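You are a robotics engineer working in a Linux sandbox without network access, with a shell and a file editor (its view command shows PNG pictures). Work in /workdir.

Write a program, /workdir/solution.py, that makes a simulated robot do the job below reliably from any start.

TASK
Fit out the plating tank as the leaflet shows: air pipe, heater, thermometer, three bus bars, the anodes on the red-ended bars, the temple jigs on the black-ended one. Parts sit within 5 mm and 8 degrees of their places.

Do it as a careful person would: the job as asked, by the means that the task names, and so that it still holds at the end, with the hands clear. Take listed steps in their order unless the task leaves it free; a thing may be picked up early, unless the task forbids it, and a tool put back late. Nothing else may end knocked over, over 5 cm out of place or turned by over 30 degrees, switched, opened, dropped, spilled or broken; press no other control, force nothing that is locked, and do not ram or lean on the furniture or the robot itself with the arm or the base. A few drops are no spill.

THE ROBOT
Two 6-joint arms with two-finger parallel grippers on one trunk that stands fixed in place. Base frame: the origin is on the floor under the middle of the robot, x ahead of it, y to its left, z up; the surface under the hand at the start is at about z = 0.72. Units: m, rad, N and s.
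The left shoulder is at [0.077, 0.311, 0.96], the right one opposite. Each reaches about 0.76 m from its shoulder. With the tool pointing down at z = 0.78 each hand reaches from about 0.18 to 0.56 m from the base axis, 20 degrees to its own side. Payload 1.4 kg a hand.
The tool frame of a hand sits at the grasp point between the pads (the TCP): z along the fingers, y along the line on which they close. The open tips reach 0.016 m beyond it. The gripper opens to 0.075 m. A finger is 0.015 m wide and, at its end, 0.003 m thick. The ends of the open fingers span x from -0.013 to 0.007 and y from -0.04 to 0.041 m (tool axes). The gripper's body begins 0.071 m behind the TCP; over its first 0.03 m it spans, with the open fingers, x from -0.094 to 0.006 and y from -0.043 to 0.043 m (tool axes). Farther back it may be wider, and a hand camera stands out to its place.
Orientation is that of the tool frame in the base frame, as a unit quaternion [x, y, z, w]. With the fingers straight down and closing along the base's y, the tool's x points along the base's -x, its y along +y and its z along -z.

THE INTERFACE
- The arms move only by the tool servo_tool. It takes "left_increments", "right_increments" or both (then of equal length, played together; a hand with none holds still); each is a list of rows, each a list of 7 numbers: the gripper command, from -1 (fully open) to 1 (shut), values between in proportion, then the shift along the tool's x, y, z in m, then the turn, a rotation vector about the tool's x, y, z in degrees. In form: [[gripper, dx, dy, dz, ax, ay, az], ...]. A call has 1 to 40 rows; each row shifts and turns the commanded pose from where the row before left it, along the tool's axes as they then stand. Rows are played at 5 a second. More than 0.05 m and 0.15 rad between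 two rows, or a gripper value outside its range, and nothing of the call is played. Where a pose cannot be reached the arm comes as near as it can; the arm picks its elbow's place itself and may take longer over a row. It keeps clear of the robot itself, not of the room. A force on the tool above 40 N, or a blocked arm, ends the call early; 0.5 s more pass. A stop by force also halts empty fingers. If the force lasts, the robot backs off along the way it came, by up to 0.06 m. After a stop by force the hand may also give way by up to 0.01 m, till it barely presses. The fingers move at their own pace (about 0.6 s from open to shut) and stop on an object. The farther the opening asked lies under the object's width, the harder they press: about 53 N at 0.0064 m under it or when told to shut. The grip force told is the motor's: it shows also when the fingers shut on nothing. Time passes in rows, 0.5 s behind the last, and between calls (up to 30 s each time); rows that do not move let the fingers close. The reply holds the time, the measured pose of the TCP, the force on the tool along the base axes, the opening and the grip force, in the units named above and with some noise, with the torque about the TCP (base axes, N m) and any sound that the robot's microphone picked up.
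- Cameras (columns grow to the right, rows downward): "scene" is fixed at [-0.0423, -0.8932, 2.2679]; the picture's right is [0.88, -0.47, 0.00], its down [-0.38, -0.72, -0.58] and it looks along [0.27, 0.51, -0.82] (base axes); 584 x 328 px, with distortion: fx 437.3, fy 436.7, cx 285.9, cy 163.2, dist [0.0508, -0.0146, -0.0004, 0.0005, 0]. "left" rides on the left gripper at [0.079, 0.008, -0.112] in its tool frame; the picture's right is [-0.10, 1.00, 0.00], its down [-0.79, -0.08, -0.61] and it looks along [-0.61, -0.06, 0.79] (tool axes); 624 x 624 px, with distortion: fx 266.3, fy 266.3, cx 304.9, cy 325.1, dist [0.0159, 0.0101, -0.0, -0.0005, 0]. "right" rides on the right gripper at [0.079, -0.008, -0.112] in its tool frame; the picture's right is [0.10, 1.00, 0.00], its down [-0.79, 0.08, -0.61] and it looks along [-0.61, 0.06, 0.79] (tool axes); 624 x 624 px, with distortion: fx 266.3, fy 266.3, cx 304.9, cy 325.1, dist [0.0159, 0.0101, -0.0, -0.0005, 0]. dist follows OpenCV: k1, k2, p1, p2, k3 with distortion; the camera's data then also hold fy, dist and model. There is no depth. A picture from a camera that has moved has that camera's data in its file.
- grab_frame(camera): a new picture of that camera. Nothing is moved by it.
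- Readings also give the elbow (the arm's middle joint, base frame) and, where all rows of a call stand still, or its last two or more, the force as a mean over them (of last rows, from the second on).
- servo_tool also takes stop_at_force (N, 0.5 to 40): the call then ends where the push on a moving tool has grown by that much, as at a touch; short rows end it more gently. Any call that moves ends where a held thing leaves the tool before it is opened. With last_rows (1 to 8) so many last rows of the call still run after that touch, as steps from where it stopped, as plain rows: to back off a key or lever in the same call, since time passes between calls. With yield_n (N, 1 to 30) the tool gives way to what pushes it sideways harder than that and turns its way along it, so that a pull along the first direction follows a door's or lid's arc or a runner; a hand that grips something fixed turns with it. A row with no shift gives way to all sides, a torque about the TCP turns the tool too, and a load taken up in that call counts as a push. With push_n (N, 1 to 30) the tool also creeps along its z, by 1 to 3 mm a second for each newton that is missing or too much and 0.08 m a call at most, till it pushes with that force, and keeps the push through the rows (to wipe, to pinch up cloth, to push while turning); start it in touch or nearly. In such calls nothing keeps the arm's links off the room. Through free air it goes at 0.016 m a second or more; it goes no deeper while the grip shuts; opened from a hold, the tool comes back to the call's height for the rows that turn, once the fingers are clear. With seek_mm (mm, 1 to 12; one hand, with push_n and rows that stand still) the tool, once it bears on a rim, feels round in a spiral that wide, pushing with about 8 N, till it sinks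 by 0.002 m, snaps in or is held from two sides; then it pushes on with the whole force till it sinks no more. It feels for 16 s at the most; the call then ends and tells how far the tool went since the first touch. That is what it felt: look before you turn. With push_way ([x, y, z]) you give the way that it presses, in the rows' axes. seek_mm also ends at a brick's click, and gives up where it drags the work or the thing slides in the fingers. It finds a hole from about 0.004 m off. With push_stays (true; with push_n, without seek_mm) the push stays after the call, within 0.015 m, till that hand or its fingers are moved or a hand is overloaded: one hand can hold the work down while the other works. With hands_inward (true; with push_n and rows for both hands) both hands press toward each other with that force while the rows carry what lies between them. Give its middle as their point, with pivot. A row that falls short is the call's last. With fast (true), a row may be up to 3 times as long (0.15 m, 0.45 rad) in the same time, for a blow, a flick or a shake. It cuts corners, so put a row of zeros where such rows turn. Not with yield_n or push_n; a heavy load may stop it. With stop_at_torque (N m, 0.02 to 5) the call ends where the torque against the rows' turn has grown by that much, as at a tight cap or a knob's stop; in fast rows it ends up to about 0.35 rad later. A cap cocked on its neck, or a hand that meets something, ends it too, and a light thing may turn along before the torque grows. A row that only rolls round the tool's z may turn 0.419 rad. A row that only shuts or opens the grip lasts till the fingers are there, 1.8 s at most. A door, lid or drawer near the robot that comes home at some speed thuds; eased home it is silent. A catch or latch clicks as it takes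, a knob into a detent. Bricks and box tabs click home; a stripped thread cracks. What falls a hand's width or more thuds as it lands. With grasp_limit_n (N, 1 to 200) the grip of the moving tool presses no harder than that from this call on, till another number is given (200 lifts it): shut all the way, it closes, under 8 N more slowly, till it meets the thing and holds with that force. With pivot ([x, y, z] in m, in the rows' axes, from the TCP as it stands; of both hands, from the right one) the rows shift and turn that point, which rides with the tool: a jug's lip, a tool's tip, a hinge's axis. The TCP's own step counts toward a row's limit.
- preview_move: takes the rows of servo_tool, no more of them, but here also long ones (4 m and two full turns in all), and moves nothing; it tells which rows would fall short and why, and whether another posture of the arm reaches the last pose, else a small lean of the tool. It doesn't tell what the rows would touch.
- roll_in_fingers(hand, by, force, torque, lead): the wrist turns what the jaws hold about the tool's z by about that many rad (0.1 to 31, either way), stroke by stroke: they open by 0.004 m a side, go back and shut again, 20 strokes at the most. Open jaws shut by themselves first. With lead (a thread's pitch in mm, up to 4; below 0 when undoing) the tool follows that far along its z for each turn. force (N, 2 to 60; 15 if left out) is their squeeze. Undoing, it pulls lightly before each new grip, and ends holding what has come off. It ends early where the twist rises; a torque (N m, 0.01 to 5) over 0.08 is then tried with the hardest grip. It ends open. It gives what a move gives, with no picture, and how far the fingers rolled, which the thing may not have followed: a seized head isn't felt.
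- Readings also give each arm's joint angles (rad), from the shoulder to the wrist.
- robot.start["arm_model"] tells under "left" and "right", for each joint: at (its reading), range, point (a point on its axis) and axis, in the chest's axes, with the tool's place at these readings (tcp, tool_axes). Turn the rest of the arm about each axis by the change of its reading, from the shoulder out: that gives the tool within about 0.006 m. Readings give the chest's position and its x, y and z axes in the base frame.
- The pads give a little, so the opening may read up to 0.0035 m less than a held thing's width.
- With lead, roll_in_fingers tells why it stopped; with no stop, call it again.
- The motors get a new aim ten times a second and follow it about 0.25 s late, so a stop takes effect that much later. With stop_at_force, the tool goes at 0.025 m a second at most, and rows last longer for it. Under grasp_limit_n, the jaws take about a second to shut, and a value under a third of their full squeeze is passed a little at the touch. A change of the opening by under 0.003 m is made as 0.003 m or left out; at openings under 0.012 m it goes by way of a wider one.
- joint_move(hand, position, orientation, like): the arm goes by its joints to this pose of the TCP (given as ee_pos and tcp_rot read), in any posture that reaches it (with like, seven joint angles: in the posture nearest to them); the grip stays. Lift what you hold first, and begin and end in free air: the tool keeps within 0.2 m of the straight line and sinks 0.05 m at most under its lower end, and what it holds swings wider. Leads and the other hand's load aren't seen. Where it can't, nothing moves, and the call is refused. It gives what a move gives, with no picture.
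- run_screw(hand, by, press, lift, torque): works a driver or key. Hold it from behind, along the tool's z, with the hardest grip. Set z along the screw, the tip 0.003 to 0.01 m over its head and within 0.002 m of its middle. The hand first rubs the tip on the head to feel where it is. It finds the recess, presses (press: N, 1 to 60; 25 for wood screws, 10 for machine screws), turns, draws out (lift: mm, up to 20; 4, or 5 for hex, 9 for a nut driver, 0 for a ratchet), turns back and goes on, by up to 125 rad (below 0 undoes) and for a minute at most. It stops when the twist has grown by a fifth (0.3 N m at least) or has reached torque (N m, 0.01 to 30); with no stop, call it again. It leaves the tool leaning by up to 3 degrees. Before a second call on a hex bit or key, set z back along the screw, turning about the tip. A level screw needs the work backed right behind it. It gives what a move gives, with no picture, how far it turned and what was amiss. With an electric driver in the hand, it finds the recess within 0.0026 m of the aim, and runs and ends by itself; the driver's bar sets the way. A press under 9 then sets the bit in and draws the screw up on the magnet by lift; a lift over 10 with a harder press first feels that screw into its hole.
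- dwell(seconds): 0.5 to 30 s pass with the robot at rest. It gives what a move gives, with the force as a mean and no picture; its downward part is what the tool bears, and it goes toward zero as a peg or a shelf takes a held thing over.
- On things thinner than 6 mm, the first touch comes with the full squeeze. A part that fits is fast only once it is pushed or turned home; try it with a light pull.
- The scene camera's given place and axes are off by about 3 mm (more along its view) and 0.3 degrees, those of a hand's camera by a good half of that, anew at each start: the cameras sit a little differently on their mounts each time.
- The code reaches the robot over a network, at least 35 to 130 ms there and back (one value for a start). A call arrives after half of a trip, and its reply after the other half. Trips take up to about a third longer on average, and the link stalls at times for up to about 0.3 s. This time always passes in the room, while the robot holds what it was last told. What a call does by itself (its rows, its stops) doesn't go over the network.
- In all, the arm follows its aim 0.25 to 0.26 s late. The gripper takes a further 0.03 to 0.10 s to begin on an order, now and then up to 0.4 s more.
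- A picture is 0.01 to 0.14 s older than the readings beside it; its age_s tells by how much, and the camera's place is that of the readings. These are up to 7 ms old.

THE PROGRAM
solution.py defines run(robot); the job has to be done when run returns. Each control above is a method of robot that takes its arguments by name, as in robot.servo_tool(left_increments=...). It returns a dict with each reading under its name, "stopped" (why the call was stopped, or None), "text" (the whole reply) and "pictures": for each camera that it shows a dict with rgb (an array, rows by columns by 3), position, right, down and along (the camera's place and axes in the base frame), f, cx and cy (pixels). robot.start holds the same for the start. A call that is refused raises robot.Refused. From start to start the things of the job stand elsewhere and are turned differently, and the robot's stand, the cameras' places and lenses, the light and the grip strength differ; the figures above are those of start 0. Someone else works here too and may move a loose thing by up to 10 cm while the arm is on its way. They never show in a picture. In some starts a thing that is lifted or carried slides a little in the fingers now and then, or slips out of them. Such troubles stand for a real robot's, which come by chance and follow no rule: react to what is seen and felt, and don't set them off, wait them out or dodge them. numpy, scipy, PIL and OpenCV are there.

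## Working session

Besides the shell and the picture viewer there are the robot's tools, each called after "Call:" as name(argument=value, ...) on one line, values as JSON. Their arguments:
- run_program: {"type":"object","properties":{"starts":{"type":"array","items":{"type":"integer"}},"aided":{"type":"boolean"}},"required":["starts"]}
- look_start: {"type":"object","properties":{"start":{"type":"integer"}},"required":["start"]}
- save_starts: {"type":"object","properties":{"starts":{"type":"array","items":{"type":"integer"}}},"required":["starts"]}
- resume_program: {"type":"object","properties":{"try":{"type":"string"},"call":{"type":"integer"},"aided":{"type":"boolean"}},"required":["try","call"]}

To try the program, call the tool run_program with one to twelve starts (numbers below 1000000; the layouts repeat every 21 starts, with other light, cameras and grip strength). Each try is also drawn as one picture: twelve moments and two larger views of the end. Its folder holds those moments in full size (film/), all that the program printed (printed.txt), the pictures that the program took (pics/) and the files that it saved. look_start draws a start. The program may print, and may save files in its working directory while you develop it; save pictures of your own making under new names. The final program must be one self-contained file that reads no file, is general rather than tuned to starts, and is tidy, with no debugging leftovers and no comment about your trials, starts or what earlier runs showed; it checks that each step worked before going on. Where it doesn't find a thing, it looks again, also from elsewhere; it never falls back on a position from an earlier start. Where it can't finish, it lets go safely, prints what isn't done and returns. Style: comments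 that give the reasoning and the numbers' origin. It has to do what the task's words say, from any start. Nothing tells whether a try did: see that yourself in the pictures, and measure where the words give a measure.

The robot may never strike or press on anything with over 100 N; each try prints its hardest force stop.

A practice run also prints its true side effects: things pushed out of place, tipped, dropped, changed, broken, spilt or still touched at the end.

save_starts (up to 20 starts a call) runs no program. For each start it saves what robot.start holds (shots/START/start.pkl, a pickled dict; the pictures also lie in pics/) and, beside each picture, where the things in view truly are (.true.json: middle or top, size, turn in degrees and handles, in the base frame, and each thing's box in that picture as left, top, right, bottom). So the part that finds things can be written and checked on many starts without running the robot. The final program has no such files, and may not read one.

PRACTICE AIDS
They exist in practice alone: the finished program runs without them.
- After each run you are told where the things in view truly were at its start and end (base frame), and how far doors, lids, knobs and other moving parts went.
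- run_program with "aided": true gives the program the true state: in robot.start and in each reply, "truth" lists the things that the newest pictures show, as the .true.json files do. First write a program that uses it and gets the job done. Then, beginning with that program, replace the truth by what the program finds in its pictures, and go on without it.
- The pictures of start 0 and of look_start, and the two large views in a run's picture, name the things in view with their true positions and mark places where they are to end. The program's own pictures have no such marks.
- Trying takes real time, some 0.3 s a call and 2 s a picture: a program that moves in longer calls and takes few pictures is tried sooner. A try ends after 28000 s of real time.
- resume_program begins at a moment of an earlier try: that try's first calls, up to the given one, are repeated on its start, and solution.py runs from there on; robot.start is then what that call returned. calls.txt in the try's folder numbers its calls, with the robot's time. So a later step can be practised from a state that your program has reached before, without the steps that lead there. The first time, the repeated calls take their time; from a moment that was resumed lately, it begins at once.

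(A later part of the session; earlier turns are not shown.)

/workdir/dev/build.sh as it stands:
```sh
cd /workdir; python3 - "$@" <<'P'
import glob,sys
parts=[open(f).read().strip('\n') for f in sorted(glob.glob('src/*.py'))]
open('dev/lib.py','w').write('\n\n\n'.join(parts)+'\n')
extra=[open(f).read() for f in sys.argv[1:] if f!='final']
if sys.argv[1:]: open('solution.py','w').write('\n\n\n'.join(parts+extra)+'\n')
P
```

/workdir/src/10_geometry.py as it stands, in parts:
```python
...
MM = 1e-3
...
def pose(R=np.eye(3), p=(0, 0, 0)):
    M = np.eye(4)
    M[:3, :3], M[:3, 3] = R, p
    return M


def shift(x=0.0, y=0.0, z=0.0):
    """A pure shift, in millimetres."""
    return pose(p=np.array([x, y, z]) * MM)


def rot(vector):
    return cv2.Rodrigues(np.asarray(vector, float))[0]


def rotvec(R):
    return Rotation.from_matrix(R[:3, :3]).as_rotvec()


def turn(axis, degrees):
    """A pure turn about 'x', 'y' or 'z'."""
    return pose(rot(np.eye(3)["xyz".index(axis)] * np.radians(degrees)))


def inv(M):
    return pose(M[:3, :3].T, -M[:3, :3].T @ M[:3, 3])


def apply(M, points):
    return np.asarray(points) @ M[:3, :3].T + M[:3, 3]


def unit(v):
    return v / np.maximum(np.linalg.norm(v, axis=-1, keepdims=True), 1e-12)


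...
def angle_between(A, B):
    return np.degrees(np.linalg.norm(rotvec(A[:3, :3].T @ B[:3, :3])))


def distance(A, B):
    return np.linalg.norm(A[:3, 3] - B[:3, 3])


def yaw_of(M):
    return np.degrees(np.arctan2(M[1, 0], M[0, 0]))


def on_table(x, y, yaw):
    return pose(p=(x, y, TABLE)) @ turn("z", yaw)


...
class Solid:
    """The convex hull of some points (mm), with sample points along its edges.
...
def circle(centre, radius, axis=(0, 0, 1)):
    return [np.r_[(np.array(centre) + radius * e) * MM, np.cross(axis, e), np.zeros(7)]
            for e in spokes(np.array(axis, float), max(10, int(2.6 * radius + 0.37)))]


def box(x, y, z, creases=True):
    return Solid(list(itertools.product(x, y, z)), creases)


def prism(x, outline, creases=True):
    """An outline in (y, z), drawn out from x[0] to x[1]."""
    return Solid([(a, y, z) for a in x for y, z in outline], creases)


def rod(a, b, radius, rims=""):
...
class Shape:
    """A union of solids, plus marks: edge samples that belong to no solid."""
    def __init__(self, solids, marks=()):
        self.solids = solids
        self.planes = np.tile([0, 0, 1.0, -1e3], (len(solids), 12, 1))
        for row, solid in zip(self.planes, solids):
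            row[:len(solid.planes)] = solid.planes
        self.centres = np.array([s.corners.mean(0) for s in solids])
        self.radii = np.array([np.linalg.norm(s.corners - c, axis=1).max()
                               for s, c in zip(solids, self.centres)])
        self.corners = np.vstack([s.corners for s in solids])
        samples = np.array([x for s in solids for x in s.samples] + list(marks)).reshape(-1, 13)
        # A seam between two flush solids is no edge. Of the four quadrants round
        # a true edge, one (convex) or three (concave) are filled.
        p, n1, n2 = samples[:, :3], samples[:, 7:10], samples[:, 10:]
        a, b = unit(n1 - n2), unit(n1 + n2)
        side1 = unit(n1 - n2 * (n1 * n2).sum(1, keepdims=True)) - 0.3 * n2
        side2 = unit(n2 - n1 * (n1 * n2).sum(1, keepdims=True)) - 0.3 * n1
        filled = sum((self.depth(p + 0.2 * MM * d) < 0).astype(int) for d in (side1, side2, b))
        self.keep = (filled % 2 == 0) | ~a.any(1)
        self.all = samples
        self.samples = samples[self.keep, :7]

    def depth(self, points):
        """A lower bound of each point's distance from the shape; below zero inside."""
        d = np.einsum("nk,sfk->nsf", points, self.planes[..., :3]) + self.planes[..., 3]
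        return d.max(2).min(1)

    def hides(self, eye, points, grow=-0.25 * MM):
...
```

View /workdir/v/a.png

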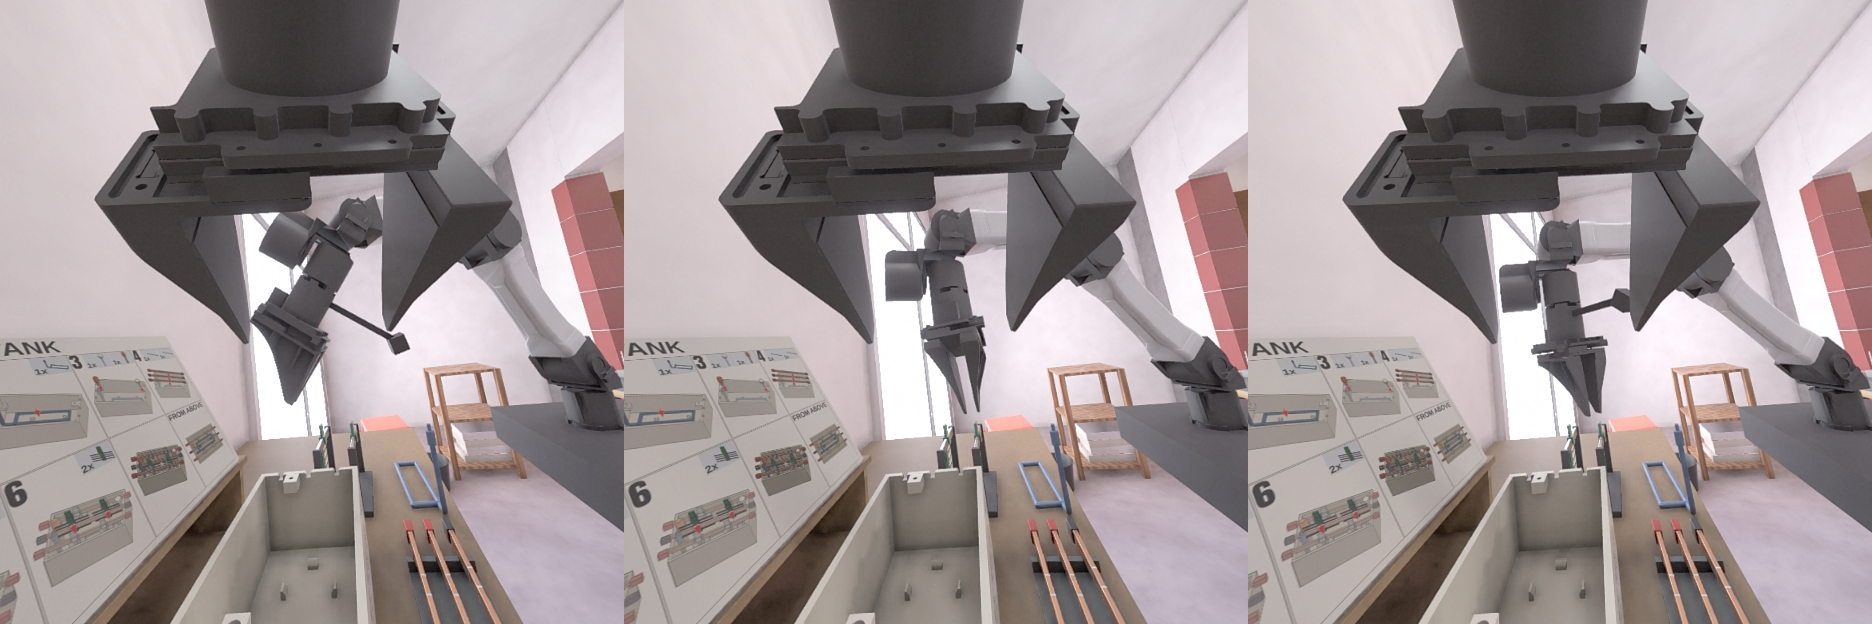

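```bash
cd /workdir; python3 - <<'P'
s=open('src/10_geometry.py').read()
s=s.replace('''        self.keep = (filled % 2 == 0) | ~a.any(1)
        self.all = samples
        self.samples = samples[self.keep, :7]
''','''        self.samples = samples[(filled % 2 == 0) | ~a.any(1), :7]
        self.probes = np.vstack([samples[::2, [0, 1, 2, 6]], np.c_[self.corners, 0 * self.corners[:, 0]]])
        self.low, self.high = self.corners.min(0), self.corners.max(0)
        self.centre, self.size = (self.low + self.high) / 2, np.linalg.norm(self.high - self.low) / 2
''')
s=s.replace('''        d = np.einsum("nk,sfk->nsf", points, self.planes[..., :3]) + self.planes[..., 3]
        return d.max(2).min(1)
''','''        planes = self.planes.transpose(1, 0, 2).reshape(-1, 4)
        d = planes[:, :3] @ points.T + planes[:, 3:]
        return d.reshape(12, len(self.solids), len(points)).max(0).min(0)
''')
s=s.rstrip('\n')+'''


def clearance(these, those, enough=20 * MM):
    """The narrowest gap between two lists of (shape, pose), counted up to enough."""
    least = enough
    for (a, A), (b, B) in itertools.product(these, those):
        if np.linalg.norm(apply(A, a.centre) - apply(B, b.centre)) > a.size + b.size + least:
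            continue
        for probe, solid, M in ((a, b, inv(B) @ A), (b, a, inv(A) @ B)):
            points, radius = apply(M, probe.probes[:, :3]), np.abs(probe.probes[:, 3])
            near = np.maximum(solid.low - points, points - solid.high).max(1) < least + radius
            if near.any():
                least = min(least, (solid.depth(points[near]) - radius[near]).min())
    return least
'''
open('src/10_geometry.py','w').write(s)
P
cat > src/20_models.py <<'P'
# --------------------------------------------------------- models of the things
#
# All sizes are in mm. They were measured by fitting these very models to hand-camera
# pictures from many sides, and are good to about 0.3 mm. In every thing's own frame x
# runs along its long side to the robot's right, y away from the robot and z up.

def both(low, high):
    """A range and its mirror image."""
    return (low, high), (-low, -high)


def tank_shape():
    """Walls with three chamfered notches at each end, two sockets, six studs on the floor."""
    solids, marks = [box((-125, 125), (-75, 75), (0, 7.8))], []
    for s in (-1, 1):
        end = (s * 125, s * 133)
        solids += [box((-125, 125), (s * 75, s * 83), (0, 118)), box(end, (-83, 83), (0, 110)),
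                   box((s * 99, s * 125), (15, 36.8), (102, 118))]
        for t in (-1, 1):
            for outline in ([(3.6, 110), (3.6, 116), (5.6, 118), (42.4, 118), (44.4, 116), (44.4, 110)],
                            [(51.6, 110), (51.6, 116), (53.6, 118), (83, 118), (83, 110)]):
                solids.append(prism(end, [(t * y, z) for y, z in outline]))
        marks += circle((s * 111, 26, 118), 6.7 if s < 0 else 3.4)
        stud = [(0, 7.8), (0, 12.8), (3.5, 17.7), (7, 17.7), (7, 7.8)]
        solids += [prism((x - 6, x + 6), [(s * (30.3 + a), z) for a, z in stud]) for x in (-50, 50)]
        solids.append(Solid([(s * (86.2 + a), y, z) for y in (-8, 8) for a, z in stud]))
    return Shape(solids, marks)


def stand_shape(half_length):
    """Two rails, as thick as a bus bar, on four posts."""
    post = half_length - 7.5
    solids = [box((-half_length, half_length), (-59.7, 59.7), (0, 11.5))]
    for y in (-35, 35):
        solids.append(box((-post, post), (y - 3, y + 3), (102.4, 117.5)))
        solids += [box(x, (y - 7.7, y + 7.7), (11.5, 119.7)) for x in both(post, half_length - 0.2)]
    return Shape(solids)


def holder_shape():
    solids = [box((-54.8, 54.8), (-29.8, 29.8), (0, 11.6)), box((-47.3, 47.3), (-15.8, 15.8), (82.1, 103.7))]
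    return Shape(solids + [box(x, (-15.8, 15.8), (11.6, 103.7)) for x in both(47.3, 54.8)])


def rest_shape():
    solids = [box((-104, 104), (-43.7, 43.7), (0, 4.6))]
    for x in both(96, 104):
        solids.append(box(x, (-43.7, 43.7), (4.6, 12.3)))
        solids += [box(x, y, (12.3, 17.9)) for y in both(5.4, 24.6) + both(35.4, 43.7)]
    return Shape(solids)


def hook(strap):
    """Tab, bridge, strap and chamfered lip. The origin is where the bridge rests on a bar."""
    x = (-8.9, 8.9)
    return [box(x, (-2.8, 2.8), (3, 27.8)), box(x, (-6.9, 6.9), (0, 3)), box(x, (4, 6.9), (-strap, 0)),
            prism(x, [(-4, 0), (-6.9, 0), (-6.9, -13.8), (-4, -8.8)])]


def upright(low, high, radius, rims="", x=0, y=0):
    return rod((x, y, low), (x, y, high), radius, rims)


def pipe_shape():
    """A flat loop, its origin under the middle, and a riser with a collar."""
    runs = [(-80, 24, 80, 24), (-108, -24, 80, -24), (-80, -24, -80, 24), (80, -24, 80, 24)]
    riser = [(5.1, 118.8, 4.9, ""), (118.8, 142, 7.9, "ab"), (142, 154.3, 3.5, "b")]
    return Shape([rod((a, b, 5.1), (c, d, 5.1), 4.9) for a, b, c, d in runs]
                 + [upright(*piece, x=-108, y=-24) for piece in riser])


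def finger_shape(s):
    """A wedge with a straight edge on the camera's side, and its slide; the pad is at y = 0."""
    tip, middle, root = ([(x, s * y, z) for x in (back, 6) for y in (0, thick)]
                         for z, back, thick in ((16, -5, 2.5), (-30, -33, 12), (-62, -62, 23)))
    return Shape([Solid(tip + middle), Solid(middle + root),
                  box((-92, 8), (-s * 35, s * 23), (-74, -66)), box((-92, 8), (0, s * 23), (-66, -61))])


TANK = tank_shape()
ANODE_STAND = stand_shape(82)
JIG_STAND = stand_shape(74)
HOLDER = holder_shape()
BAR_REST = rest_shape()
PIPE = pipe_shape()
HEATER = Shape([upright(0, 29.6, 11.9, "ab"), upright(29.6, 36, 6.9, "b"), upright(-86, 0, 5.8)])
THERMOMETER = Shape([upright(0, 14, 7.8, "a"), upright(14, 27.8, 13.3, "ab"), upright(-86, 0, 2.7)])
BAR = Shape([box((-136, 136), (-2.9, 2.9), (-7.7, 7.7))]
            + [box(x, (-5.6, 5.6), (-9.3, 9.3)) for x in both(136, 159.3)])
ANODE = Shape(hook(46) + [box((-24.8, 24.8), (6.9, 11.6), (-93.7, -22.1))])
JIG = Shape(hook(93.6) + [rod((-52, 8.1, z), (52, 8.1, z), 1.1) for z in -38.4 - 16 * np.arange(4)])

# The hand, in the tool frame: fingers, body with motor and wrist, camera on its stick.
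FINGERS = finger_shape(1), finger_shape(-1)
PALM = Shape([box((-94, 9), (-44, 44), (-90, -71)), rod((-44, 0, -90), (-44, 0, -200), 31)])
CAMERA = Shape([rod((-15, 0, -125), (79, 0, -118), 12), box((66, 99), (-21, 21), (-135, -104))])

# What stands round the table's free part, in the base frame: the leaflet on its bench
# behind the tank, and the robot's own shelf.
SURROUNDINGS = Shape([box((685, 950), (-330, 190), (720, 845)),
                      prism((-330, 190), [(690, 840), (950, 840), (950, 1110), (885, 1110)]),
                      box((-100, 200), (-450, 450), (850, 905))])


def hand_shapes(tool, opening):
    return [(PALM, tool), (FINGERS[0], tool @ shift(y=opening / 2)), (FINGERS[1], tool @ shift(y=-opening / 2))]
P
python3 - <<'P'
s=open('/workdir/src/20_models.py').read()
s=s.replace('''                      prism((-330, 190), [(690, 840), (950, 840), (950, 1110), (885, 1110)]),
''','''                      Solid([(x, y, z) for y in (-330, 190)
                             for x, z in ((690, 840), (950, 840), (950, 1110), (885, 1110))]),
''')
open('/workdir/src/20_models.py','w').write(s)
P
cat > src/40_linkage.py <<'P'
# ----------------------------------------------------------------- kinematics

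def tool_pose(reading, side):
    return pose(Rotation.from_quat(reading[side + "_tcp_rot"]).as_matrix(), reading[side + "_ee_pos"])


class Linkage:
    """One arm in closed form. Its angles are azimuth, three pitches (down is positive),
    wrist yaw and roll; all are zero with the arm stretched out straight ahead."""

    AXES = "zyyyzx"
    JOINTS = [0, 1, 3, 4, 5, 6]  # the third of the seven listed joints is rigid
    TOOL_AXES = np.array([[0, 0, 1.0], [0, 1, 0], [-1, 0, 0]])

    def __init__(self, start, side):
        model = {key: np.array(value) for key, value in start["arm_model"][side].items()}
        chest = np.array(start["chest position"])
        point, axis = model["point"][self.JOINTS] + chest, unit(model["axis"][self.JOINTS])
        tool = pose(Rotation.from_matrix(model["tool_axes"].T).as_matrix(), model["tcp"] + chest)
        wrist = point[5] + axis[5] * ((point[4] - point[5]) @ axis[5])
        self.base = np.r_[point[0, :2], point[1, 2]]
        self.lengths = np.linalg.norm(np.diff([self.base, *point[1:4], wrist], axis=0), axis=1)
        self.wrist = apply(inv(tool), wrist)
        self.at_start = self.angles(tool)
        self.signs = np.sign((self.chain(self.at_start)[2] * axis).sum(1))
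        self.zero = model["at"][self.JOINTS] - self.signs * self.at_start
        self.limits = np.sort((model["range"][self.JOINTS].T - self.zero) * self.signs, axis=0)

    def chain(self, q):
        """The tool's pose, and a point on each joint's axis with its direction."""
        R, p, points, axes = np.eye(3), self.base, [], []
        for angle, name, length in zip(q, self.AXES, [*self.lengths, 0, 0]):
            k = "xyz".index(name)
            points.append(p)
            axes.append(R[:, k])
            R = R @ rot(np.eye(3)[k] * angle)
            p = p + length * R[:, 0]
        R = R @ self.TOOL_AXES
        return pose(R, p - R @ self.wrist), np.array(points), np.array(axes)

    def tool(self, q):
        return self.chain(q)[0]

    def jacobian(self, q):
        """Shift and turn of the tool, in base axes, for each joint."""
        tool, points, axes = self.chain(q)
        return np.vstack([np.cross(axes, tool[:3, 3] - points).T, axes.T])

    def solve(self, tools):
        """Elbow-up angles for one pose or many, and the length left before the arm is straight."""
        offset, upper, fore, link = self.lengths
        R = tools[..., :3, :3]
        x, y, z = np.moveaxis(tools[..., :3, 3] + R @ self.wrist - self.base, -1, 0)
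        azimuth = np.arctan2(y, x)
        c, s = np.cos(azimuth), np.sin(azimuth)
        along = R[..., 2]
        out, across = along[..., 0] * c + along[..., 1] * s, along[..., 1] * c - along[..., 0] * s
        pitch, yaw = np.arctan2(-along[..., 2], out), np.arcsin(across.clip(-1, 1))
        yaw_axis = np.stack([np.sin(pitch) * c, np.sin(pitch) * s, np.cos(pitch)], -1)
        roll = np.arctan2((R[..., 1] * yaw_axis).sum(-1), -(R[..., 0] * yaw_axis).sum(-1))
        r, z = np.hypot(x, y) - offset - link * np.cos(pitch), z + link * np.sin(pitch)
        span = np.hypot(r, z)
        elbow = np.arccos(((span ** 2 - upper ** 2 - fore ** 2) / (2 * upper * fore)).clip(-1, 1))
        shoulder = -np.arctan2(z, r) - np.arctan2(fore * np.sin(elbow), upper + fore * np.cos(elbow))
        return np.stack([azimuth, shoulder, elbow, pitch - shoulder - elbow, yaw, roll], -1), upper + fore - span

    def angles(self, tools):
        return self.solve(tools)[0]

    def margin(self, tools):
        """How far the poses are inside the arm's range. A degree at a joint counts as 3 mm."""
        q, spare = self.solve(np.asarray(tools))
        room = np.minimum(q - self.limits[0], self.limits[1] - q).min(-1)
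        return np.minimum(spare, 3 * MM * np.degrees(room))

    def readings(self, q):
        """The seven joint readings that belong to these angles."""
        return np.insert(self.zero + self.signs * q, 2, 0.0)
P
bash dev/build.sh
cat > dev/layouts.py <<'P'
import json,glob,pickle
from lib import *
def truth(i,root='shots'):
    T={}
    for cam in('scene','left','right'):
        for t in json.load(open(f'/workdir/{root}/{i}/pics/000_{cam}.true.json'))['things']:
            T.setdefault(t['name'],{})[tuple(t['centre'])]=t
    return {k:list(v.values()) for k,v in T.items()}
def layout(i,root='shots'):
    T=truth(i,root);W={}
    for k,n in dict(tank='plating tank',pipe='air pipe',rest='bar rest',holder='heater holder',jstand='jig stand',astand='anode stand').items():
        if n in T: t=T[n][0];W[k]=on_table(*t['centre'][:2],t['yaw'])
    if 'pipe' in W: W['pipe']=W['pipe']@shift(15.5,1.5)
    if 'astand' not in W and len(T.get('nickel anode',[]))==4:
        a=T['nickel anode'];c=np.mean([t['centre'] for t in a],0);W['astand']=on_table(*c[:2],a[0]['yaw'])@shift(0,-1)
    return W
def start(i,root='shots'): return pickle.load(open(f'/workdir/{root}/{i}/start.pkl','rb'))
P
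cat > dev/t10.py <<'P'
import sys;sys.path.insert(0,'dev')
from layouts import *
np.set_printoptions(precision=4,suppress=True,linewidth=160)
st,log=pickle.load(open('runs/005_start16/log.pkl','rb'))
for s in('left','right'):
    K=Linkage(st,s);print(K.base,K.lengths,K.wrist,K.signs,K.zero);print(np.degrees(K.limits))
    for tag,side,G,r,f in log[::5]:
        if side!=s:continue
        M=tool_pose(r,s);q=K.angles(M);print(tag,K.readings(q)-r[s+'_joint angles'],distance(K.tool(q),M),angle_between(K.tool(q),M),K.margin(M))
for i in range(21):
    W=layout(i);print(i,' '.join('%s(%.3f %.3f %d)'%(k,*M[:2,3],round(yaw_of(M))) for k,M in W.items()))
P
python3 dev/t10.py
```

```text
[0.0599 0.3    0.9597] [0.02   0.2641 0.2522 0.0741] [-0.044  -0.     -0.1663] [-1.  1.  1.  1.  1. -1.] [-0.0001  1.5707  0.2401 -0.24    1.5707  0.    ]
[[-173.0032 -177.9923  -11.7577  -74.2467  -87.9932 -118.0001]
 [ 147.997    28.0078  161.2423  101.7533   88.0069  118.0001]]
an1 [-0.0014  0.0014  0.     -0.0032  0.0018 -0.0022 -0.    ] 0.0 7.491001128296476e-15 0.18022666848020036
ht1 [-0.0018 -0.0012  0.     -0.0009 -0.0009 -0.     -0.0001] 1.5700924586837752e-16 7.0451314616280534e-15 0.10455187948581458
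[ 0.0599 -0.3     0.9597] [0.02   0.264  0.2523 0.074 ] [-0.044  -0.     -0.1662] [ 1.  1.  1.  1. -1.  1.] [ 0.0002  1.5707  0.2401 -0.2401  1.5708  0.0002]
[[-148.0101 -177.9942  -11.7556  -74.2422  -87.9974 -118.0101]
 [ 172.9901   28.0059  161.2444  101.7579   88.0027  117.99  ]]
lf0 [ 0.0006 -0.0011  0.      0.0021 -0.0026 -0.0002 -0.0008] 1.2412670766236366e-16 3.757576973704558e-15 0.008291019984290271
lf5 [ 0.0007  0.0043  0.     -0.0103  0.0078  0.0003  0.0004] 1.1102230246251565e-16 5.90832162089123e-15 0.0010834079963711885
tk4 [ 0.0006 -0.0007  0.      0.0001  0.0002  0.0015  0.0009] 6.938893903907228e-18 1.0183542291893473e-14 0.05147818203186261
pp1 [ 0.0007 -0.0014  0.     -0.      0.0006 -0.0004  0.0002] 1.5700924586837752e-16 1.7035668330111842e-15 0.09391007720782893
jg2 [ 0.0008  0.002   0.     -0.0031  0.0011  0.0003 -0.0009] 1.6653345369377348e-16 1.518853396164153e-14 0.005372333862201151
0 tank(0.540 -0.045 -92) pipe(0.421 -0.352 -85) rest(0.362 -0.046 -88) holder(0.399 0.252 -73) jstand(0.571 -0.359 -62) astand(0.536 0.207 -89)
1 tank(0.555 -0.078 -79) pipe(0.422 -0.450 -98) rest(0.372 -0.085 -94) holder(0.383 0.182 -67) astand(0.529 0.177 -98)
2 tank(0.568 -0.096 -85) pipe(0.372 -0.391 -85) rest(0.380 -0.095 -95) holder(0.390 0.206 -61) jstand(0.530 -0.337 -99) astand(0.534 0.180 -80)
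3 tank(0.543 -0.065 -96) pipe(0.363 -0.422 -94) rest(0.383 -0.074 -90) holder(0.402 0.235 -78) jstand(0.521 -0.300 -94) astand(0.559 0.206 -126)
4 tank(0.566 -0.066 -97) pipe(0.396 -0.383 -91) rest(0.367 -0.078 -94) holder(0.379 0.235 -75) jstand(0.508 -0.369 -94) astand(0.569 0.205 -77)
5 tank(0.551 -0.099 -95) pipe(0.376 -0.423 -93) rest(0.360 -0.088 -91) holder(0.393 0.183 -120) jstand(0.539 -0.363 -86) astand(0.563 0.188 -118)
6 tank(0.567 -0.068 -89) pipe(0.391 -0.375 -81) rest(0.380 -0.081 -90) holder(0.386 0.217 -95) jstand(0.574 -0.335 -53) astand(0.533 0.230 -83)
7 tank(0.593 -0.086 -90) pipe(0.431 -0.414 -91) rest(0.383 -0.060 -101) holder(0.388 0.206 -104) jstand(0.546 -0.318 -89) astand(0.535 0.165 -93)
8 tank(0.553 -0.085 -97) pipe(0.388 -0.364 -83) rest(0.373 -0.056 -82) holder(0.362 0.214 -82) jstand(0.553 -0.349 -112) astand(0.540 0.192 -70)
9 tank(0.569 -0.057 -79) pipe(0.461 -0.445 -76) rest(0.374 -0.038 -87) holder(0.372 0.237 -69) jstand(0.609 -0.316 -88) astand(0.542 0.237 -74)
10 tank(0.567 -0.101 -95) pipe(0.388 -0.439 -92) rest(0.363 -0.074 -92) holder(0.408 0.166 -86) jstand(0.565 -0.376 -72) astand(0.530 0.187 -88)
11 tank(0.566 -0.080 -87) pipe(0.400 -0.353 -114) rest(0.397 -0.052 -82) holder(0.360 0.183 -89) jstand(0.595 -0.351 -77) astand(0.529 0.234 -101)
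12 tank(0.553 -0.079 -89) pipe(0.402 -0.406 -87) rest(0.392 -0.061 -84) holder(0.416 0.203 -83) jstand(0.531 -0.349 -98) astand(0.568 0.194 -110)
13 tank(0.539 -0.075 -93) pipe(0.390 -0.397 -82) rest(0.373 -0.037 -95) holder(0.351 0.204 -87) astand(0.548 0.229 -68)
14 tank(0.544 -0.105 -90) pipe(0.421 -0.382 -87) rest(0.377 -0.082 -88) holder(0.411 0.217 -66) jstand(0.541 -0.373 -86) astand(0.553 0.172 -100)
15 tank(0.551 -0.090 -99) pipe(0.386 -0.400 -82) rest(0.378 -0.064 -93) holder(0.427 0.184 -93) jstand(0.526 -0.341 -82) astand(0.574 0.188 -69)
16 tank(0.541 -0.099 -88) pipe(0.357 -0.407 -86) rest(0.362 -0.090 -88) holder(0.382 0.196 -68) jstand(0.508 -0.377 -92) astand(0.525 0.199 -98)
17 tank(0.559 -0.074 -88) pipe(0.409 -0.404 -81) rest(0.380 -0.090 -84) holder(0.386 0.219 -83) jstand(0.548 -0.354 -73) astand(0.544 0.188 -104)
18 tank(0.572 -0.093 -88) pipe(0.401 -0.352 -82) rest(0.400 -0.044 -94) holder(0.383 0.233 -59) jstand(0.532 -0.373 -101) astand(0.568 0.226 -115)
19 tank(0.590 -0.093 -92) pipe(0.397 -0.321 -93) rest(0.364 -0.027 -91) holder(0.369 0.229 -109) jstand(0.563 -0.344 -66) astand(0.541 0.179 -83)
20 tank(0.580 -0.070 -83) pipe(0.389 -0.369 -86) rest(0.398 -0.048 -95) holder(0.368 0.205 -81) jstand(0.536 -0.358 -83) astand(0.565 0.190 -74)
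```

```bash
cd /workdir; cat > dev/t11.py <<'P'
import sys;sys.path.insert(0,'dev')
from layouts import *
DOWN=pose(np.diag([-1.,1,-1]))
def grip(p,az,tilt): return shift(*p)@turn('z',az)@turn('y',-tilt)@DOWN
for i in range(21):
    W=layout(i);st=start(i);K={s:Linkage(st,s) for s in('left','right')}
    out=[]
    for v in(48,0,-48):
        res=None
        for roll in range(0,50,3):
            best=(-9,)
            for s in K:
              for u in(0,):
                for az in(0,180):
                    for tilt in range(-25,41,5):
                        G=grip((u,0,8),az,tilt)
                        m=K[s].margin([W['tank']@shift(0,v,118+h)@turn('x',roll)@G for h in(0,25)]).min()
                        best=max(best,(m,s[0],u,az,tilt))
            if best[0]>0.012:res=(roll,)+best[1:];break
        out.append(res)
    print(i,'%.3f %d'%(W['tank'][0,3],round(yaw_of(W['tank']))),out)
P
python3 dev/t11.py
```

```text
0 0.540 -92 [(9, 'r', 0, 0, -25), (0, 'r', 0, 180, 40), (0, 'r', 0, 180, 40)]
1 0.555 -79 [(18, 'r', 0, 180, 40), (6, 'r', 0, 0, -25), (0, 'r', 0, 0, -25)]
2 0.568 -85 [(18, 'r', 0, 180, 40), (6, 'r', 0, 0, -25), (0, 'r', 0, 0, -25)]
3 0.543 -96 [(6, 'r', 0, 0, -25), (0, 'r', 0, 180, 40), (0, 'r', 0, 180, 40)]
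4 0.566 -97 [(9, 'r', 0, 0, -25), (0, 'r', 0, 180, 40), (0, 'r', 0, 180, 40)]
5 0.551 -95 [(6, 'r', 0, 0, -25), (0, 'r', 0, 180, 40), (0, 'r', 0, 180, 40)]
6 0.567 -89 [(15, 'r', 0, 180, 40), (3, 'r', 0, 0, -25), (0, 'r', 0, 180, 40)]
7 0.593 -90 [(21, 'r', 0, 180, 40), (9, 'r', 0, 0, -25), (0, 'r', 0, 0, -25)]
8 0.553 -97 [(6, 'r', 0, 0, -25), (0, 'r', 0, 180, 40), (0, 'r', 0, 180, 40)]
9 0.569 -79 [(21, 'r', 0, 180, 40), (12, 'r', 0, 180, 40), (0, 'r', 0, 0, -25)]
10 0.567 -95 [(9, 'r', 0, 0, -25), (0, 'r', 0, 0, -25), (0, 'r', 0, 180, 40)]
11 0.566 -87 [(15, 'r', 0, 180, 40), (3, 'r', 0, 0, -25), (0, 'r', 0, 0, -25)]
12 0.553 -89 [(12, 'r', 0, 0, -25), (0, 'r', 0, 0, -25), (0, 'r', 0, 180, 40)]
13 0.539 -93 [(6, 'r', 0, 0, -25), (0, 'r', 0, 180, 40), (0, 'r', 0, 180, 40)]
14 0.544 -90 [(9, 'r', 0, 0, -25), (0, 'r', 0, 0, -25), (0, 'r', 0, 180, 40)]
15 0.551 -99 [(3, 'r', 0, 0, -25), (0, 'r', 0, 180, 40), (0, 'r', 0, 180, 40)]
16 0.541 -88 [(9, 'r', 0, 0, -25), (0, 'r', 0, 0, -25), (0, 'r', 0, 180, 40)]
17 0.559 -88 [(15, 'r', 0, 180, 40), (0, 'r', 0, 0, -25), (0, 'r', 0, 180, 40)]
18 0.572 -88 [(15, 'r', 0, 180, 40), (3, 'r', 0, 0, -25), (0, 'r', 0, 0, -25)]
19 0.590 -92 [(18, 'r', 0, 180, 40), (6, 'r', 0, 0, -25), (0, 'r', 0, 0, -25)]
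20 0.580 -83 [(21, 'r', 0, 180, 40), (9, 'r', 0, 0, -25), (0, 'r', 0, 0, -25)]
```

```bash
cd /workdir; cat > dev/t12.py <<'P'
import sys;sys.path.insert(0,'dev')
from layouts import *
DOWN=pose(np.diag([-1.,1,-1]))
def grip(p,az,tilt): return shift(*p)@turn('z',az)@turn('y',-tilt)@DOWN
def need(K,poses,p,azs,m0=0.015):
    for tilt in range(0,80,2):
        for az in azs:
            G=grip(p,az,tilt)
            if K.margin([M@G for M in poses]).min()>m0: return '%2d/%-3d'%(tilt,az) if len(azs)>1 else '%2d'%tilt
    return '--'
for i in range(21):
    W=layout(i);st=start(i);L,R=[Linkage(st,s) for s in('left','right')];T=W['tank']
    up=lambda M,h:[M,M@shift(z=h)]
    AZ=range(0,181,5)
    o=['pipe',need(R,up(W['pipe'],30)+up(T@shift(z=8),122),(-108,-24,130),AZ)]
    o+=['ht',need(L,up(W['holder']@shift(-25,0,104),96),(0,0,18),AZ),need(L,up(T@shift(-111,26,118),96),(0,0,18),AZ),need(R,up(T@shift(-111,26,118),96),(0,0,18),AZ)]
    o+=['th',need(R,up(W['holder']@shift(25,0,104),96),(0,0,18),AZ),need(R,up(T@shift(111,26,118),96),(0,0,18),AZ),need(R,up(T@shift(111,26,118),96)+up(W['holder']@shift(25,0,104),96),(0,0,18),AZ)]
    for K,n in((L,'L'),(R,'R')):
        o+=[n]+[need(K,up(T@shift(u,v,126),102),(0,0,18),[90]) for v in(48,-48) for u in(-50,50)]
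    o+=['j']+[need(R,up(T@shift(u,0,126),125),(0,0,18),[90]) for u in(-60,60)]
    o+=['as']+[need(L,up(W['astand']@shift(u,35,118),104),(0,0,18),[90]) for u in(-37,37)]
    if 'jstand' in W:o+=['js',need(R,up(W['jstand']@shift(0,35,118),104),(0,0,18),[90])]
    print('%2d'%i,*o)
P
python3 dev/t12.py
```

```text
 0 pipe 42/115 ht  0/0   34/45  48/110 th 48/115 24/100 48/115 L 48 66 30 48 R 50 38 32 18 j 46 30 as 24 28 js 34
 1 pipe 34/110 ht  0/0   34/35  42/100 th 32/115 32/75  34/100 L 58 -- 44 74 R 44 38 24 18 j 38 32 as 24 26
 2 pipe 38/100 ht  0/0   40/45  44/105 th 38/105 32/75  38/105 L 64 -- 46 72 R 46 40 28 20 j 40 32 as 24 30 js 22
 3 pipe 40/125 ht  0/0   38/50  46/120 th 44/120 22/95  44/120 L 52 68 32 50 R 50 36 32 16 j 46 28 as 36 28 js 20
 4 pipe 44/130 ht  0/0   42/60  50/125 th 42/115 26/105 42/115 L 56 72 36 52 R 54 40 38 20 j 50 32 as 30 38 js 18
 5 pipe 38/110 ht  0/0   42/50  44/110 th 32/160 24/75  32/160 L 58 -- 40 58 R 46 34 28 14 j 42 26 as 34 30 js 24
 6 pipe 42/110 ht  0/0   40/45  48/115 th 38/135 30/90  38/135 L 58 -- 40 60 R 52 40 32 22 j 46 34 as 22 26 js 36
 7 pipe 44/115 ht  0/0   46/55  52/110 th 36/145 34/95  40/130 L 66 -- 46 68 R 54 44 36 24 j 48 36 as 26 30 js 26
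 8 pipe 40/120 ht  0/0   42/55  46/120 th 36/120 24/85  36/120 L 56 74 38 54 R 50 36 32 16 j 46 28 as 22 34 js 28
 9 pipe 40/100 ht  0/0   34/45  46/110 th 42/110 36/75  42/110 L 58 -- 42 70 R 50 44 30 24 j 44 36 as 22 30 js 38
10 pipe 40/115 ht  0/0   44/65  46/115 th 32/125 26/90  32/125 L 62 -- 42 62 R 50 38 30 18 j 44 30 as 22 28 js 32
11 pipe 40/105 ht  0/0   40/45  46/110 th 28/140 30/90  32/110 L 60 -- 42 66 R 48 40 30 20 j 44 32 as 24 22 js 38
12 pipe 38/115 ht  0/0   38/45  44/115 th 40/120 28/75  40/120 L 56 78 38 60 R 48 38 28 18 j 42 30 as 34 32 js 22
13 pipe 38/115 ht  0/0   36/55  44/110 th 32/130 22/95  32/130 L 52 72 34 54 R 46 34 28 14 j 42 26 as 24 34
14 pipe 34/110 ht  0/0   38/55  40/110 th 42/115 24/75  42/115 L 58 -- 42 64 R 42 34 24 12 j 38 26 as 30 32 js 26
15 pipe 40/120 ht  0/0   42/60  46/115 th 38/125 22/85  38/125 L 56 74 38 54 R 50 34 32 14 j 46 28 as 32 42 js 22
16 pipe 34/105 ht  0/0   36/55  40/105 th 36/105 24/80  36/105 L 58 -- 40 66 R 42 34 22 12 j 36 26 as 22 24 js 18
17 pipe 40/105 ht  0/0   38/45  46/110 th 38/135 28/95  38/135 L 56 -- 40 62 R 48 38 30 18 j 44 32 as 28 28 js 28
18 pipe 40/105 ht  0/0   42/50  46/110 th 42/110 30/95  42/110 L 62 -- 46 68 R 48 40 30 20 j 44 32 as 34 30 js 24
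19 pipe 44/115 ht  0/0   48/50  50/120 th 38/150 32/100 40/140 L 66 -- 46 66 R 54 44 36 24 j 48 36 as 26 32 js 30
20 pipe 42/105 ht  0/0   40/40  48/110 th 34/125 36/80  38/105 L 62 -- 44 70 R 52 44 32 24 j 46 36 as 30 38 js 24
```

```bash
cd /workdir; cat > dev/x_joint.py <<'P'
import pickle
DOWN=pose(np.diag([-1.,1,-1]))
def run(robot):
    rng=np.random.default_rng(0);log=[]
    for side,G in (('right',pose(p=(.57,-.13,.98))@turn('y',-45)@DOWN),('right',pose(p=(.4,-.3,.98))@turn('y',-15)@DOWN),('left',pose(p=(.52,.12,.98))@turn('y',-40)@DOWN)):
        K=Linkage(robot.start,side)
        r=robot.joint_move(hand=side,position=G[:3,3].tolist(),orientation=Rotation.from_matrix(G[:3,:3]).as_quat().tolist())
        r=robot.dwell(seconds=1.0)
        q0=K.angles(G);q=q0.copy();C=G.copy()
        log.append((side,'new',q.copy(),r))
        for i in range(70):
            size=rng.choice([.002,.005,.01,.03])*np.array([.5,.5,.7,1.5,1.5,1.5])
            d=rng.normal(size=6)*size*(rng.random(6)<.6)-0.15*(q-q0)*(i%5==4)*4
            q=q+d;N=K.tool(q);D=inv(C)@N;C=N
            r=robot.servo_tool(**{side+'_increments':[[-1,*D[:3,3],*np.degrees(rotvec(D))]]})
            log.append((side,'step',q.copy(),r))
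            if i%3==0:
                r=robot.dwell(seconds=1.0);log.append((side,'dwell',q.copy(),r))
    pickle.dump((robot.start,log),open('log.pkl','wb'))
    print(r['text'])
P
bash dev/build.sh dev/x_joint.py
```

```text
(no output)
```

Call:
run_program(starts=[16,7,9])

```text
start 16: the program crashed; ended at 293 s after 285 calls; force stops 0; side effects: none; picture: runs/007_start16/film.png
truly, at the start (base frame, m): plating tank middle [0.541, -0.099, 0.779], turned -88.0 degrees; air pipe middle [0.354, -0.392, 0.797], turned -86.0 degrees; rod heater middle [0.373, 0.219, 0.799], turned -68.0 degrees; stem thermometer middle [0.391, 0.172, 0.795], turned -68.0 degrees; red-ended bus bar middle [0.362, -0.09, 0.74], turned -88.0 degrees; black-ended bus bar middle [0.332, -0.091, 0.74], turned -88.0 degrees; red-ended bus bar middle [0.392, -0.089, 0.74], turned -88.0 degrees; nickel anode middle [0.496, 0.24, 0.805], turned -98.0 degrees; nickel anode middle [0.486, 0.167, 0.805], turned -98.0 degrees; nickel anode middle [0.566, 0.231, 0.805], turned -98.0 degrees; nickel anode middle [0.555, 0.157, 0.805], turned -98.0 degrees; temple jig middle [0.473, -0.376, 0.805], turned -92.0 degrees; temple jig middle [0.543, -0.378, 0.805], turned -92.0 degrees; bar rest middle [0.362, -0.09, 0.729], turned -88.0 degrees; heater holder middle [0.382, 0.196, 0.772], turned -68.0 degrees; jig stand middle [0.508, -0.377, 0.78], turned -92.0 degrees
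truly, at the end (base frame, m): plating tank middle [0.541, -0.099, 0.779], turned -88.0 degrees; air pipe middle [0.354, -0.392, 0.797], turned -86.0 degrees; rod heater middle [0.373, 0.219, 0.799], turned -68.0 degrees; stem thermometer middle [0.391, 0.172, 0.795], turned -68.0 degrees; red-ended bus bar middle [0.362, -0.09, 0.74], turned -88.0 degrees; black-ended bus bar middle [0.332, -0.091, 0.74], turned -88.0 degrees; red-ended bus bar middle [0.392, -0.089, 0.74], turned -88.0 degrees; nickel anode middle [0.496, 0.24, 0.805], turned -98.0 degrees; nickel anode middle [0.486, 0.167, 0.805], turned -98.0 degrees; nickel anode middle [0.566, 0.231, 0.805], turned -98.0 degrees; nickel anode middle [0.555, 0.157, 0.805], turned -98.0 degrees; temple jig middle [0.473, -0.376, 0.805], turned -92.0 degrees; temple jig middle [0.543, -0.378, 0.805], turned -92.0 degrees; jig stand middle [0.508, -0.377, 0.78], turned -92.0 degrees; anode stand middle [0.526, 0.199, 0.78], turned -98.0 degrees; heater holder middle [0.382, 0.196, 0.772], turned -68.0 degrees
Traceback (most recent call last):
  File "solution.py", line 575, in run
    r=robot.servo_tool(**{side+'_increments':[[-1,*D[:3,3],*np.degrees(rotvec(D))]]})
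Refused: row 1 steps farther than a row can; nothing moved

start 7: the program crashed; ended at 277 s after 285 calls; force stops 0; side effects: none; picture: runs/007_start7/film.png
truly, at the start (base frame, m): plating tank middle [0.593, -0.086, 0.779], turned -90.0 degrees; air pipe middle [0.43, -0.398, 0.797], turned -91.0 degrees; rod heater middle [0.394, 0.23, 0.799], turned -104.0 degrees; stem thermometer middle [0.382, 0.181, 0.795], turned -104.0 degrees; red-ended bus bar middle [0.383, -0.06, 0.74], turned -101.0 degrees; black-ended bus bar middle [0.354, -0.054, 0.74], turned -101.0 degrees; red-ended bus bar middle [0.412, -0.066, 0.74], turned -101.0 degrees; nickel anode middle [0.503, 0.203, 0.805], turned -93.0 degrees; nickel anode middle [0.499, 0.129, 0.805], turned -93.0 degrees; nickel anode middle [0.573, 0.2, 0.805], turned -93.0 degrees; nickel anode middle [0.569, 0.126, 0.805], turned -93.0 degrees; temple jig middle [0.511, -0.319, 0.805], turned -89.0 degrees; temple jig middle [0.581, -0.317, 0.805], turned -89.0 degrees; bar rest middle [0.383, -0.06, 0.729], turned -101.0 degrees; heater holder middle [0.388, 0.206, 0.772], turned -104.0 degrees; jig stand middle [0.546, -0.318, 0.78], turned -89.0 degrees
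truly, at the end (base frame, m): plating tank middle [0.593, -0.086, 0.779], turned -90.0 degrees; air pipe middle [0.43, -0.398, 0.797], turned -91.0 degrees; rod heater middle [0.394, 0.23, 0.799], turned -104.0 degrees; stem thermometer middle [0.382, 0.181, 0.795], turned -104.0 degrees; red-ended bus bar middle [0.383, -0.06, 0.74], turned -101.0 degrees; black-ended bus bar middle [0.354, -0.054, 0.74], turned -101.0 degrees; red-ended bus bar middle [0.412, -0.066, 0.74], turned -101.0 degrees; nickel anode middle [0.503, 0.203, 0.805], turned -93.0 degrees; nickel anode middle [0.499, 0.129, 0.805], turned -93.0 degrees; nickel anode middle [0.573, 0.2, 0.805], turned -93.0 degrees; nickel anode middle [0.569, 0.126, 0.805], turned -93.0 degrees; temple jig middle [0.511, -0.319, 0.805], turned -89.0 degrees; temple jig middle [0.581, -0.317, 0.805], turned -89.0 degrees; anode stand middle [0.536, 0.164, 0.78], turned -93.0 degrees; jig stand middle [0.546, -0.318, 0.78], turned -89.0 degrees; heater holder middle [0.388, 0.206, 0.772], turned -104.0 degrees
Traceback (most recent call last):
  File "solution.py", line 575, in run
    r=robot.servo_tool(**{side+'_increments':[[-1,*D[:3,3],*np.degrees(rotvec(D))]]})
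Refused: row 1 steps farther than a row can; nothing moved

start 9: the program crashed; ended at 306 s after 285 calls; force stops 0; side effects: none; picture: runs/007_start9/film.png
truly, at the start (base frame, m): plating tank middle [0.569, -0.057, 0.779], turned -79.0 degrees; air pipe middle [0.456, -0.43, 0.797], turned -76.0 degrees; rod heater middle [0.364, 0.26, 0.799], turned -69.0 degrees; stem thermometer middle [0.381, 0.213, 0.795], turned -69.0 degrees; red-ended bus bar middle [0.374, -0.038, 0.74], turned -87.0 degrees; black-ended bus bar middle [0.344, -0.04, 0.74], turned -87.0 degrees; red-ended bus bar middle [0.404, -0.037, 0.74], turned -87.0 degrees; nickel anode middle [0.499, 0.264, 0.805], turned -74.0 degrees; nickel anode middle [0.519, 0.192, 0.805], turned -74.0 degrees; nickel anode middle [0.566, 0.283, 0.805], turned -74.0 degrees; nickel anode middle [0.586, 0.212, 0.805], turned -74.0 degrees; temple jig middle [0.574, -0.317, 0.805], turned -88.0 degrees; temple jig middle [0.644, -0.314, 0.805], turned -88.0 degrees; bar rest middle [0.374, -0.038, 0.729], turned -87.0 degrees; heater holder middle [0.372, 0.237, 0.772], turned -69.0 degrees; jig stand middle [0.609, -0.316, 0.78], turned -88.0 degrees
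truly, at the end (base frame, m): plating tank middle [0.569, -0.057, 0.779], turned -79.0 degrees; air pipe middle [0.456, -0.43, 0.797], turned -76.0 degrees; rod heater middle [0.364, 0.26, 0.799], turned -69.0 degrees; stem thermometer middle [0.381, 0.213, 0.795], turned -69.0 degrees; red-ended bus bar middle [0.374, -0.038, 0.74], turned -87.0 degrees; black-ended bus bar middle [0.344, -0.04, 0.74], turned -87.0 degrees; red-ended bus bar middle [0.404, -0.037, 0.74], turned -87.0 degrees; nickel anode middle [0.499, 0.264, 0.805], turned -74.0 degrees; nickel anode middle [0.519, 0.192, 0.805], turned -74.0 degrees; nickel anode middle [0.566, 0.283, 0.805], turned -74.0 degrees; nickel anode middle [0.586, 0.212, 0.805], turned -74.0 degrees; temple jig middle [0.574, -0.317, 0.805], turned -88.0 degrees; temple jig middle [0.644, -0.314, 0.805], turned -88.0 degrees; anode stand middle [0.542, 0.238, 0.78], turned -74.0 degrees; heater holder middle [0.372, 0.237, 0.772], turned -69.0 degrees; jig stand middle [0.609, -0.316, 0.78], turned -88.0 degrees
Traceback (most recent call last):
  File "solution.py", line 575, in run
    r=robot.servo_tool(**{side+'_increments':[[-1,*D[:3,3],*np.degrees(rotvec(D))]]})
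Refused: row 1 steps farther than a row can; nothing moved
```

```bash
cd /workdir; ls runs
```

```text
003_start16
004_start16
005_start16
006_start16
007_start16
007_start7
007_start9
```

```bash
cd /workdir; head -5 runs/007_start7/calls.txt; ls runs/007_start7; python3 - <<'P'
s=open('dev/x_joint.py').read()
s=s.replace("            q=q+d;N","            d=d*min(1,0.06/max(np.abs(d).max(),1e-9));q=q+d;N")
s=s.replace("range(70)","range(60)")
s=s.replace("    pickle.dump((robot.start,log),open('log.pkl','wb'))\n    print(r['text'])","        pickle.dump((robot.start,log),open('log.pkl','wb'))\n    print(r['text'])")
open('dev/x_joint.py','w').write(s)
P
bash dev/build.sh dev/x_joint.py
```

```text
1 1.1 s joint_move
2 2.6 s dwell
3 3.4 s servo_tool
4 4.9 s dwell
5 5.8 s servo_tool
calls.txt
film
film.png
pics
printed.txt
solution.py
```

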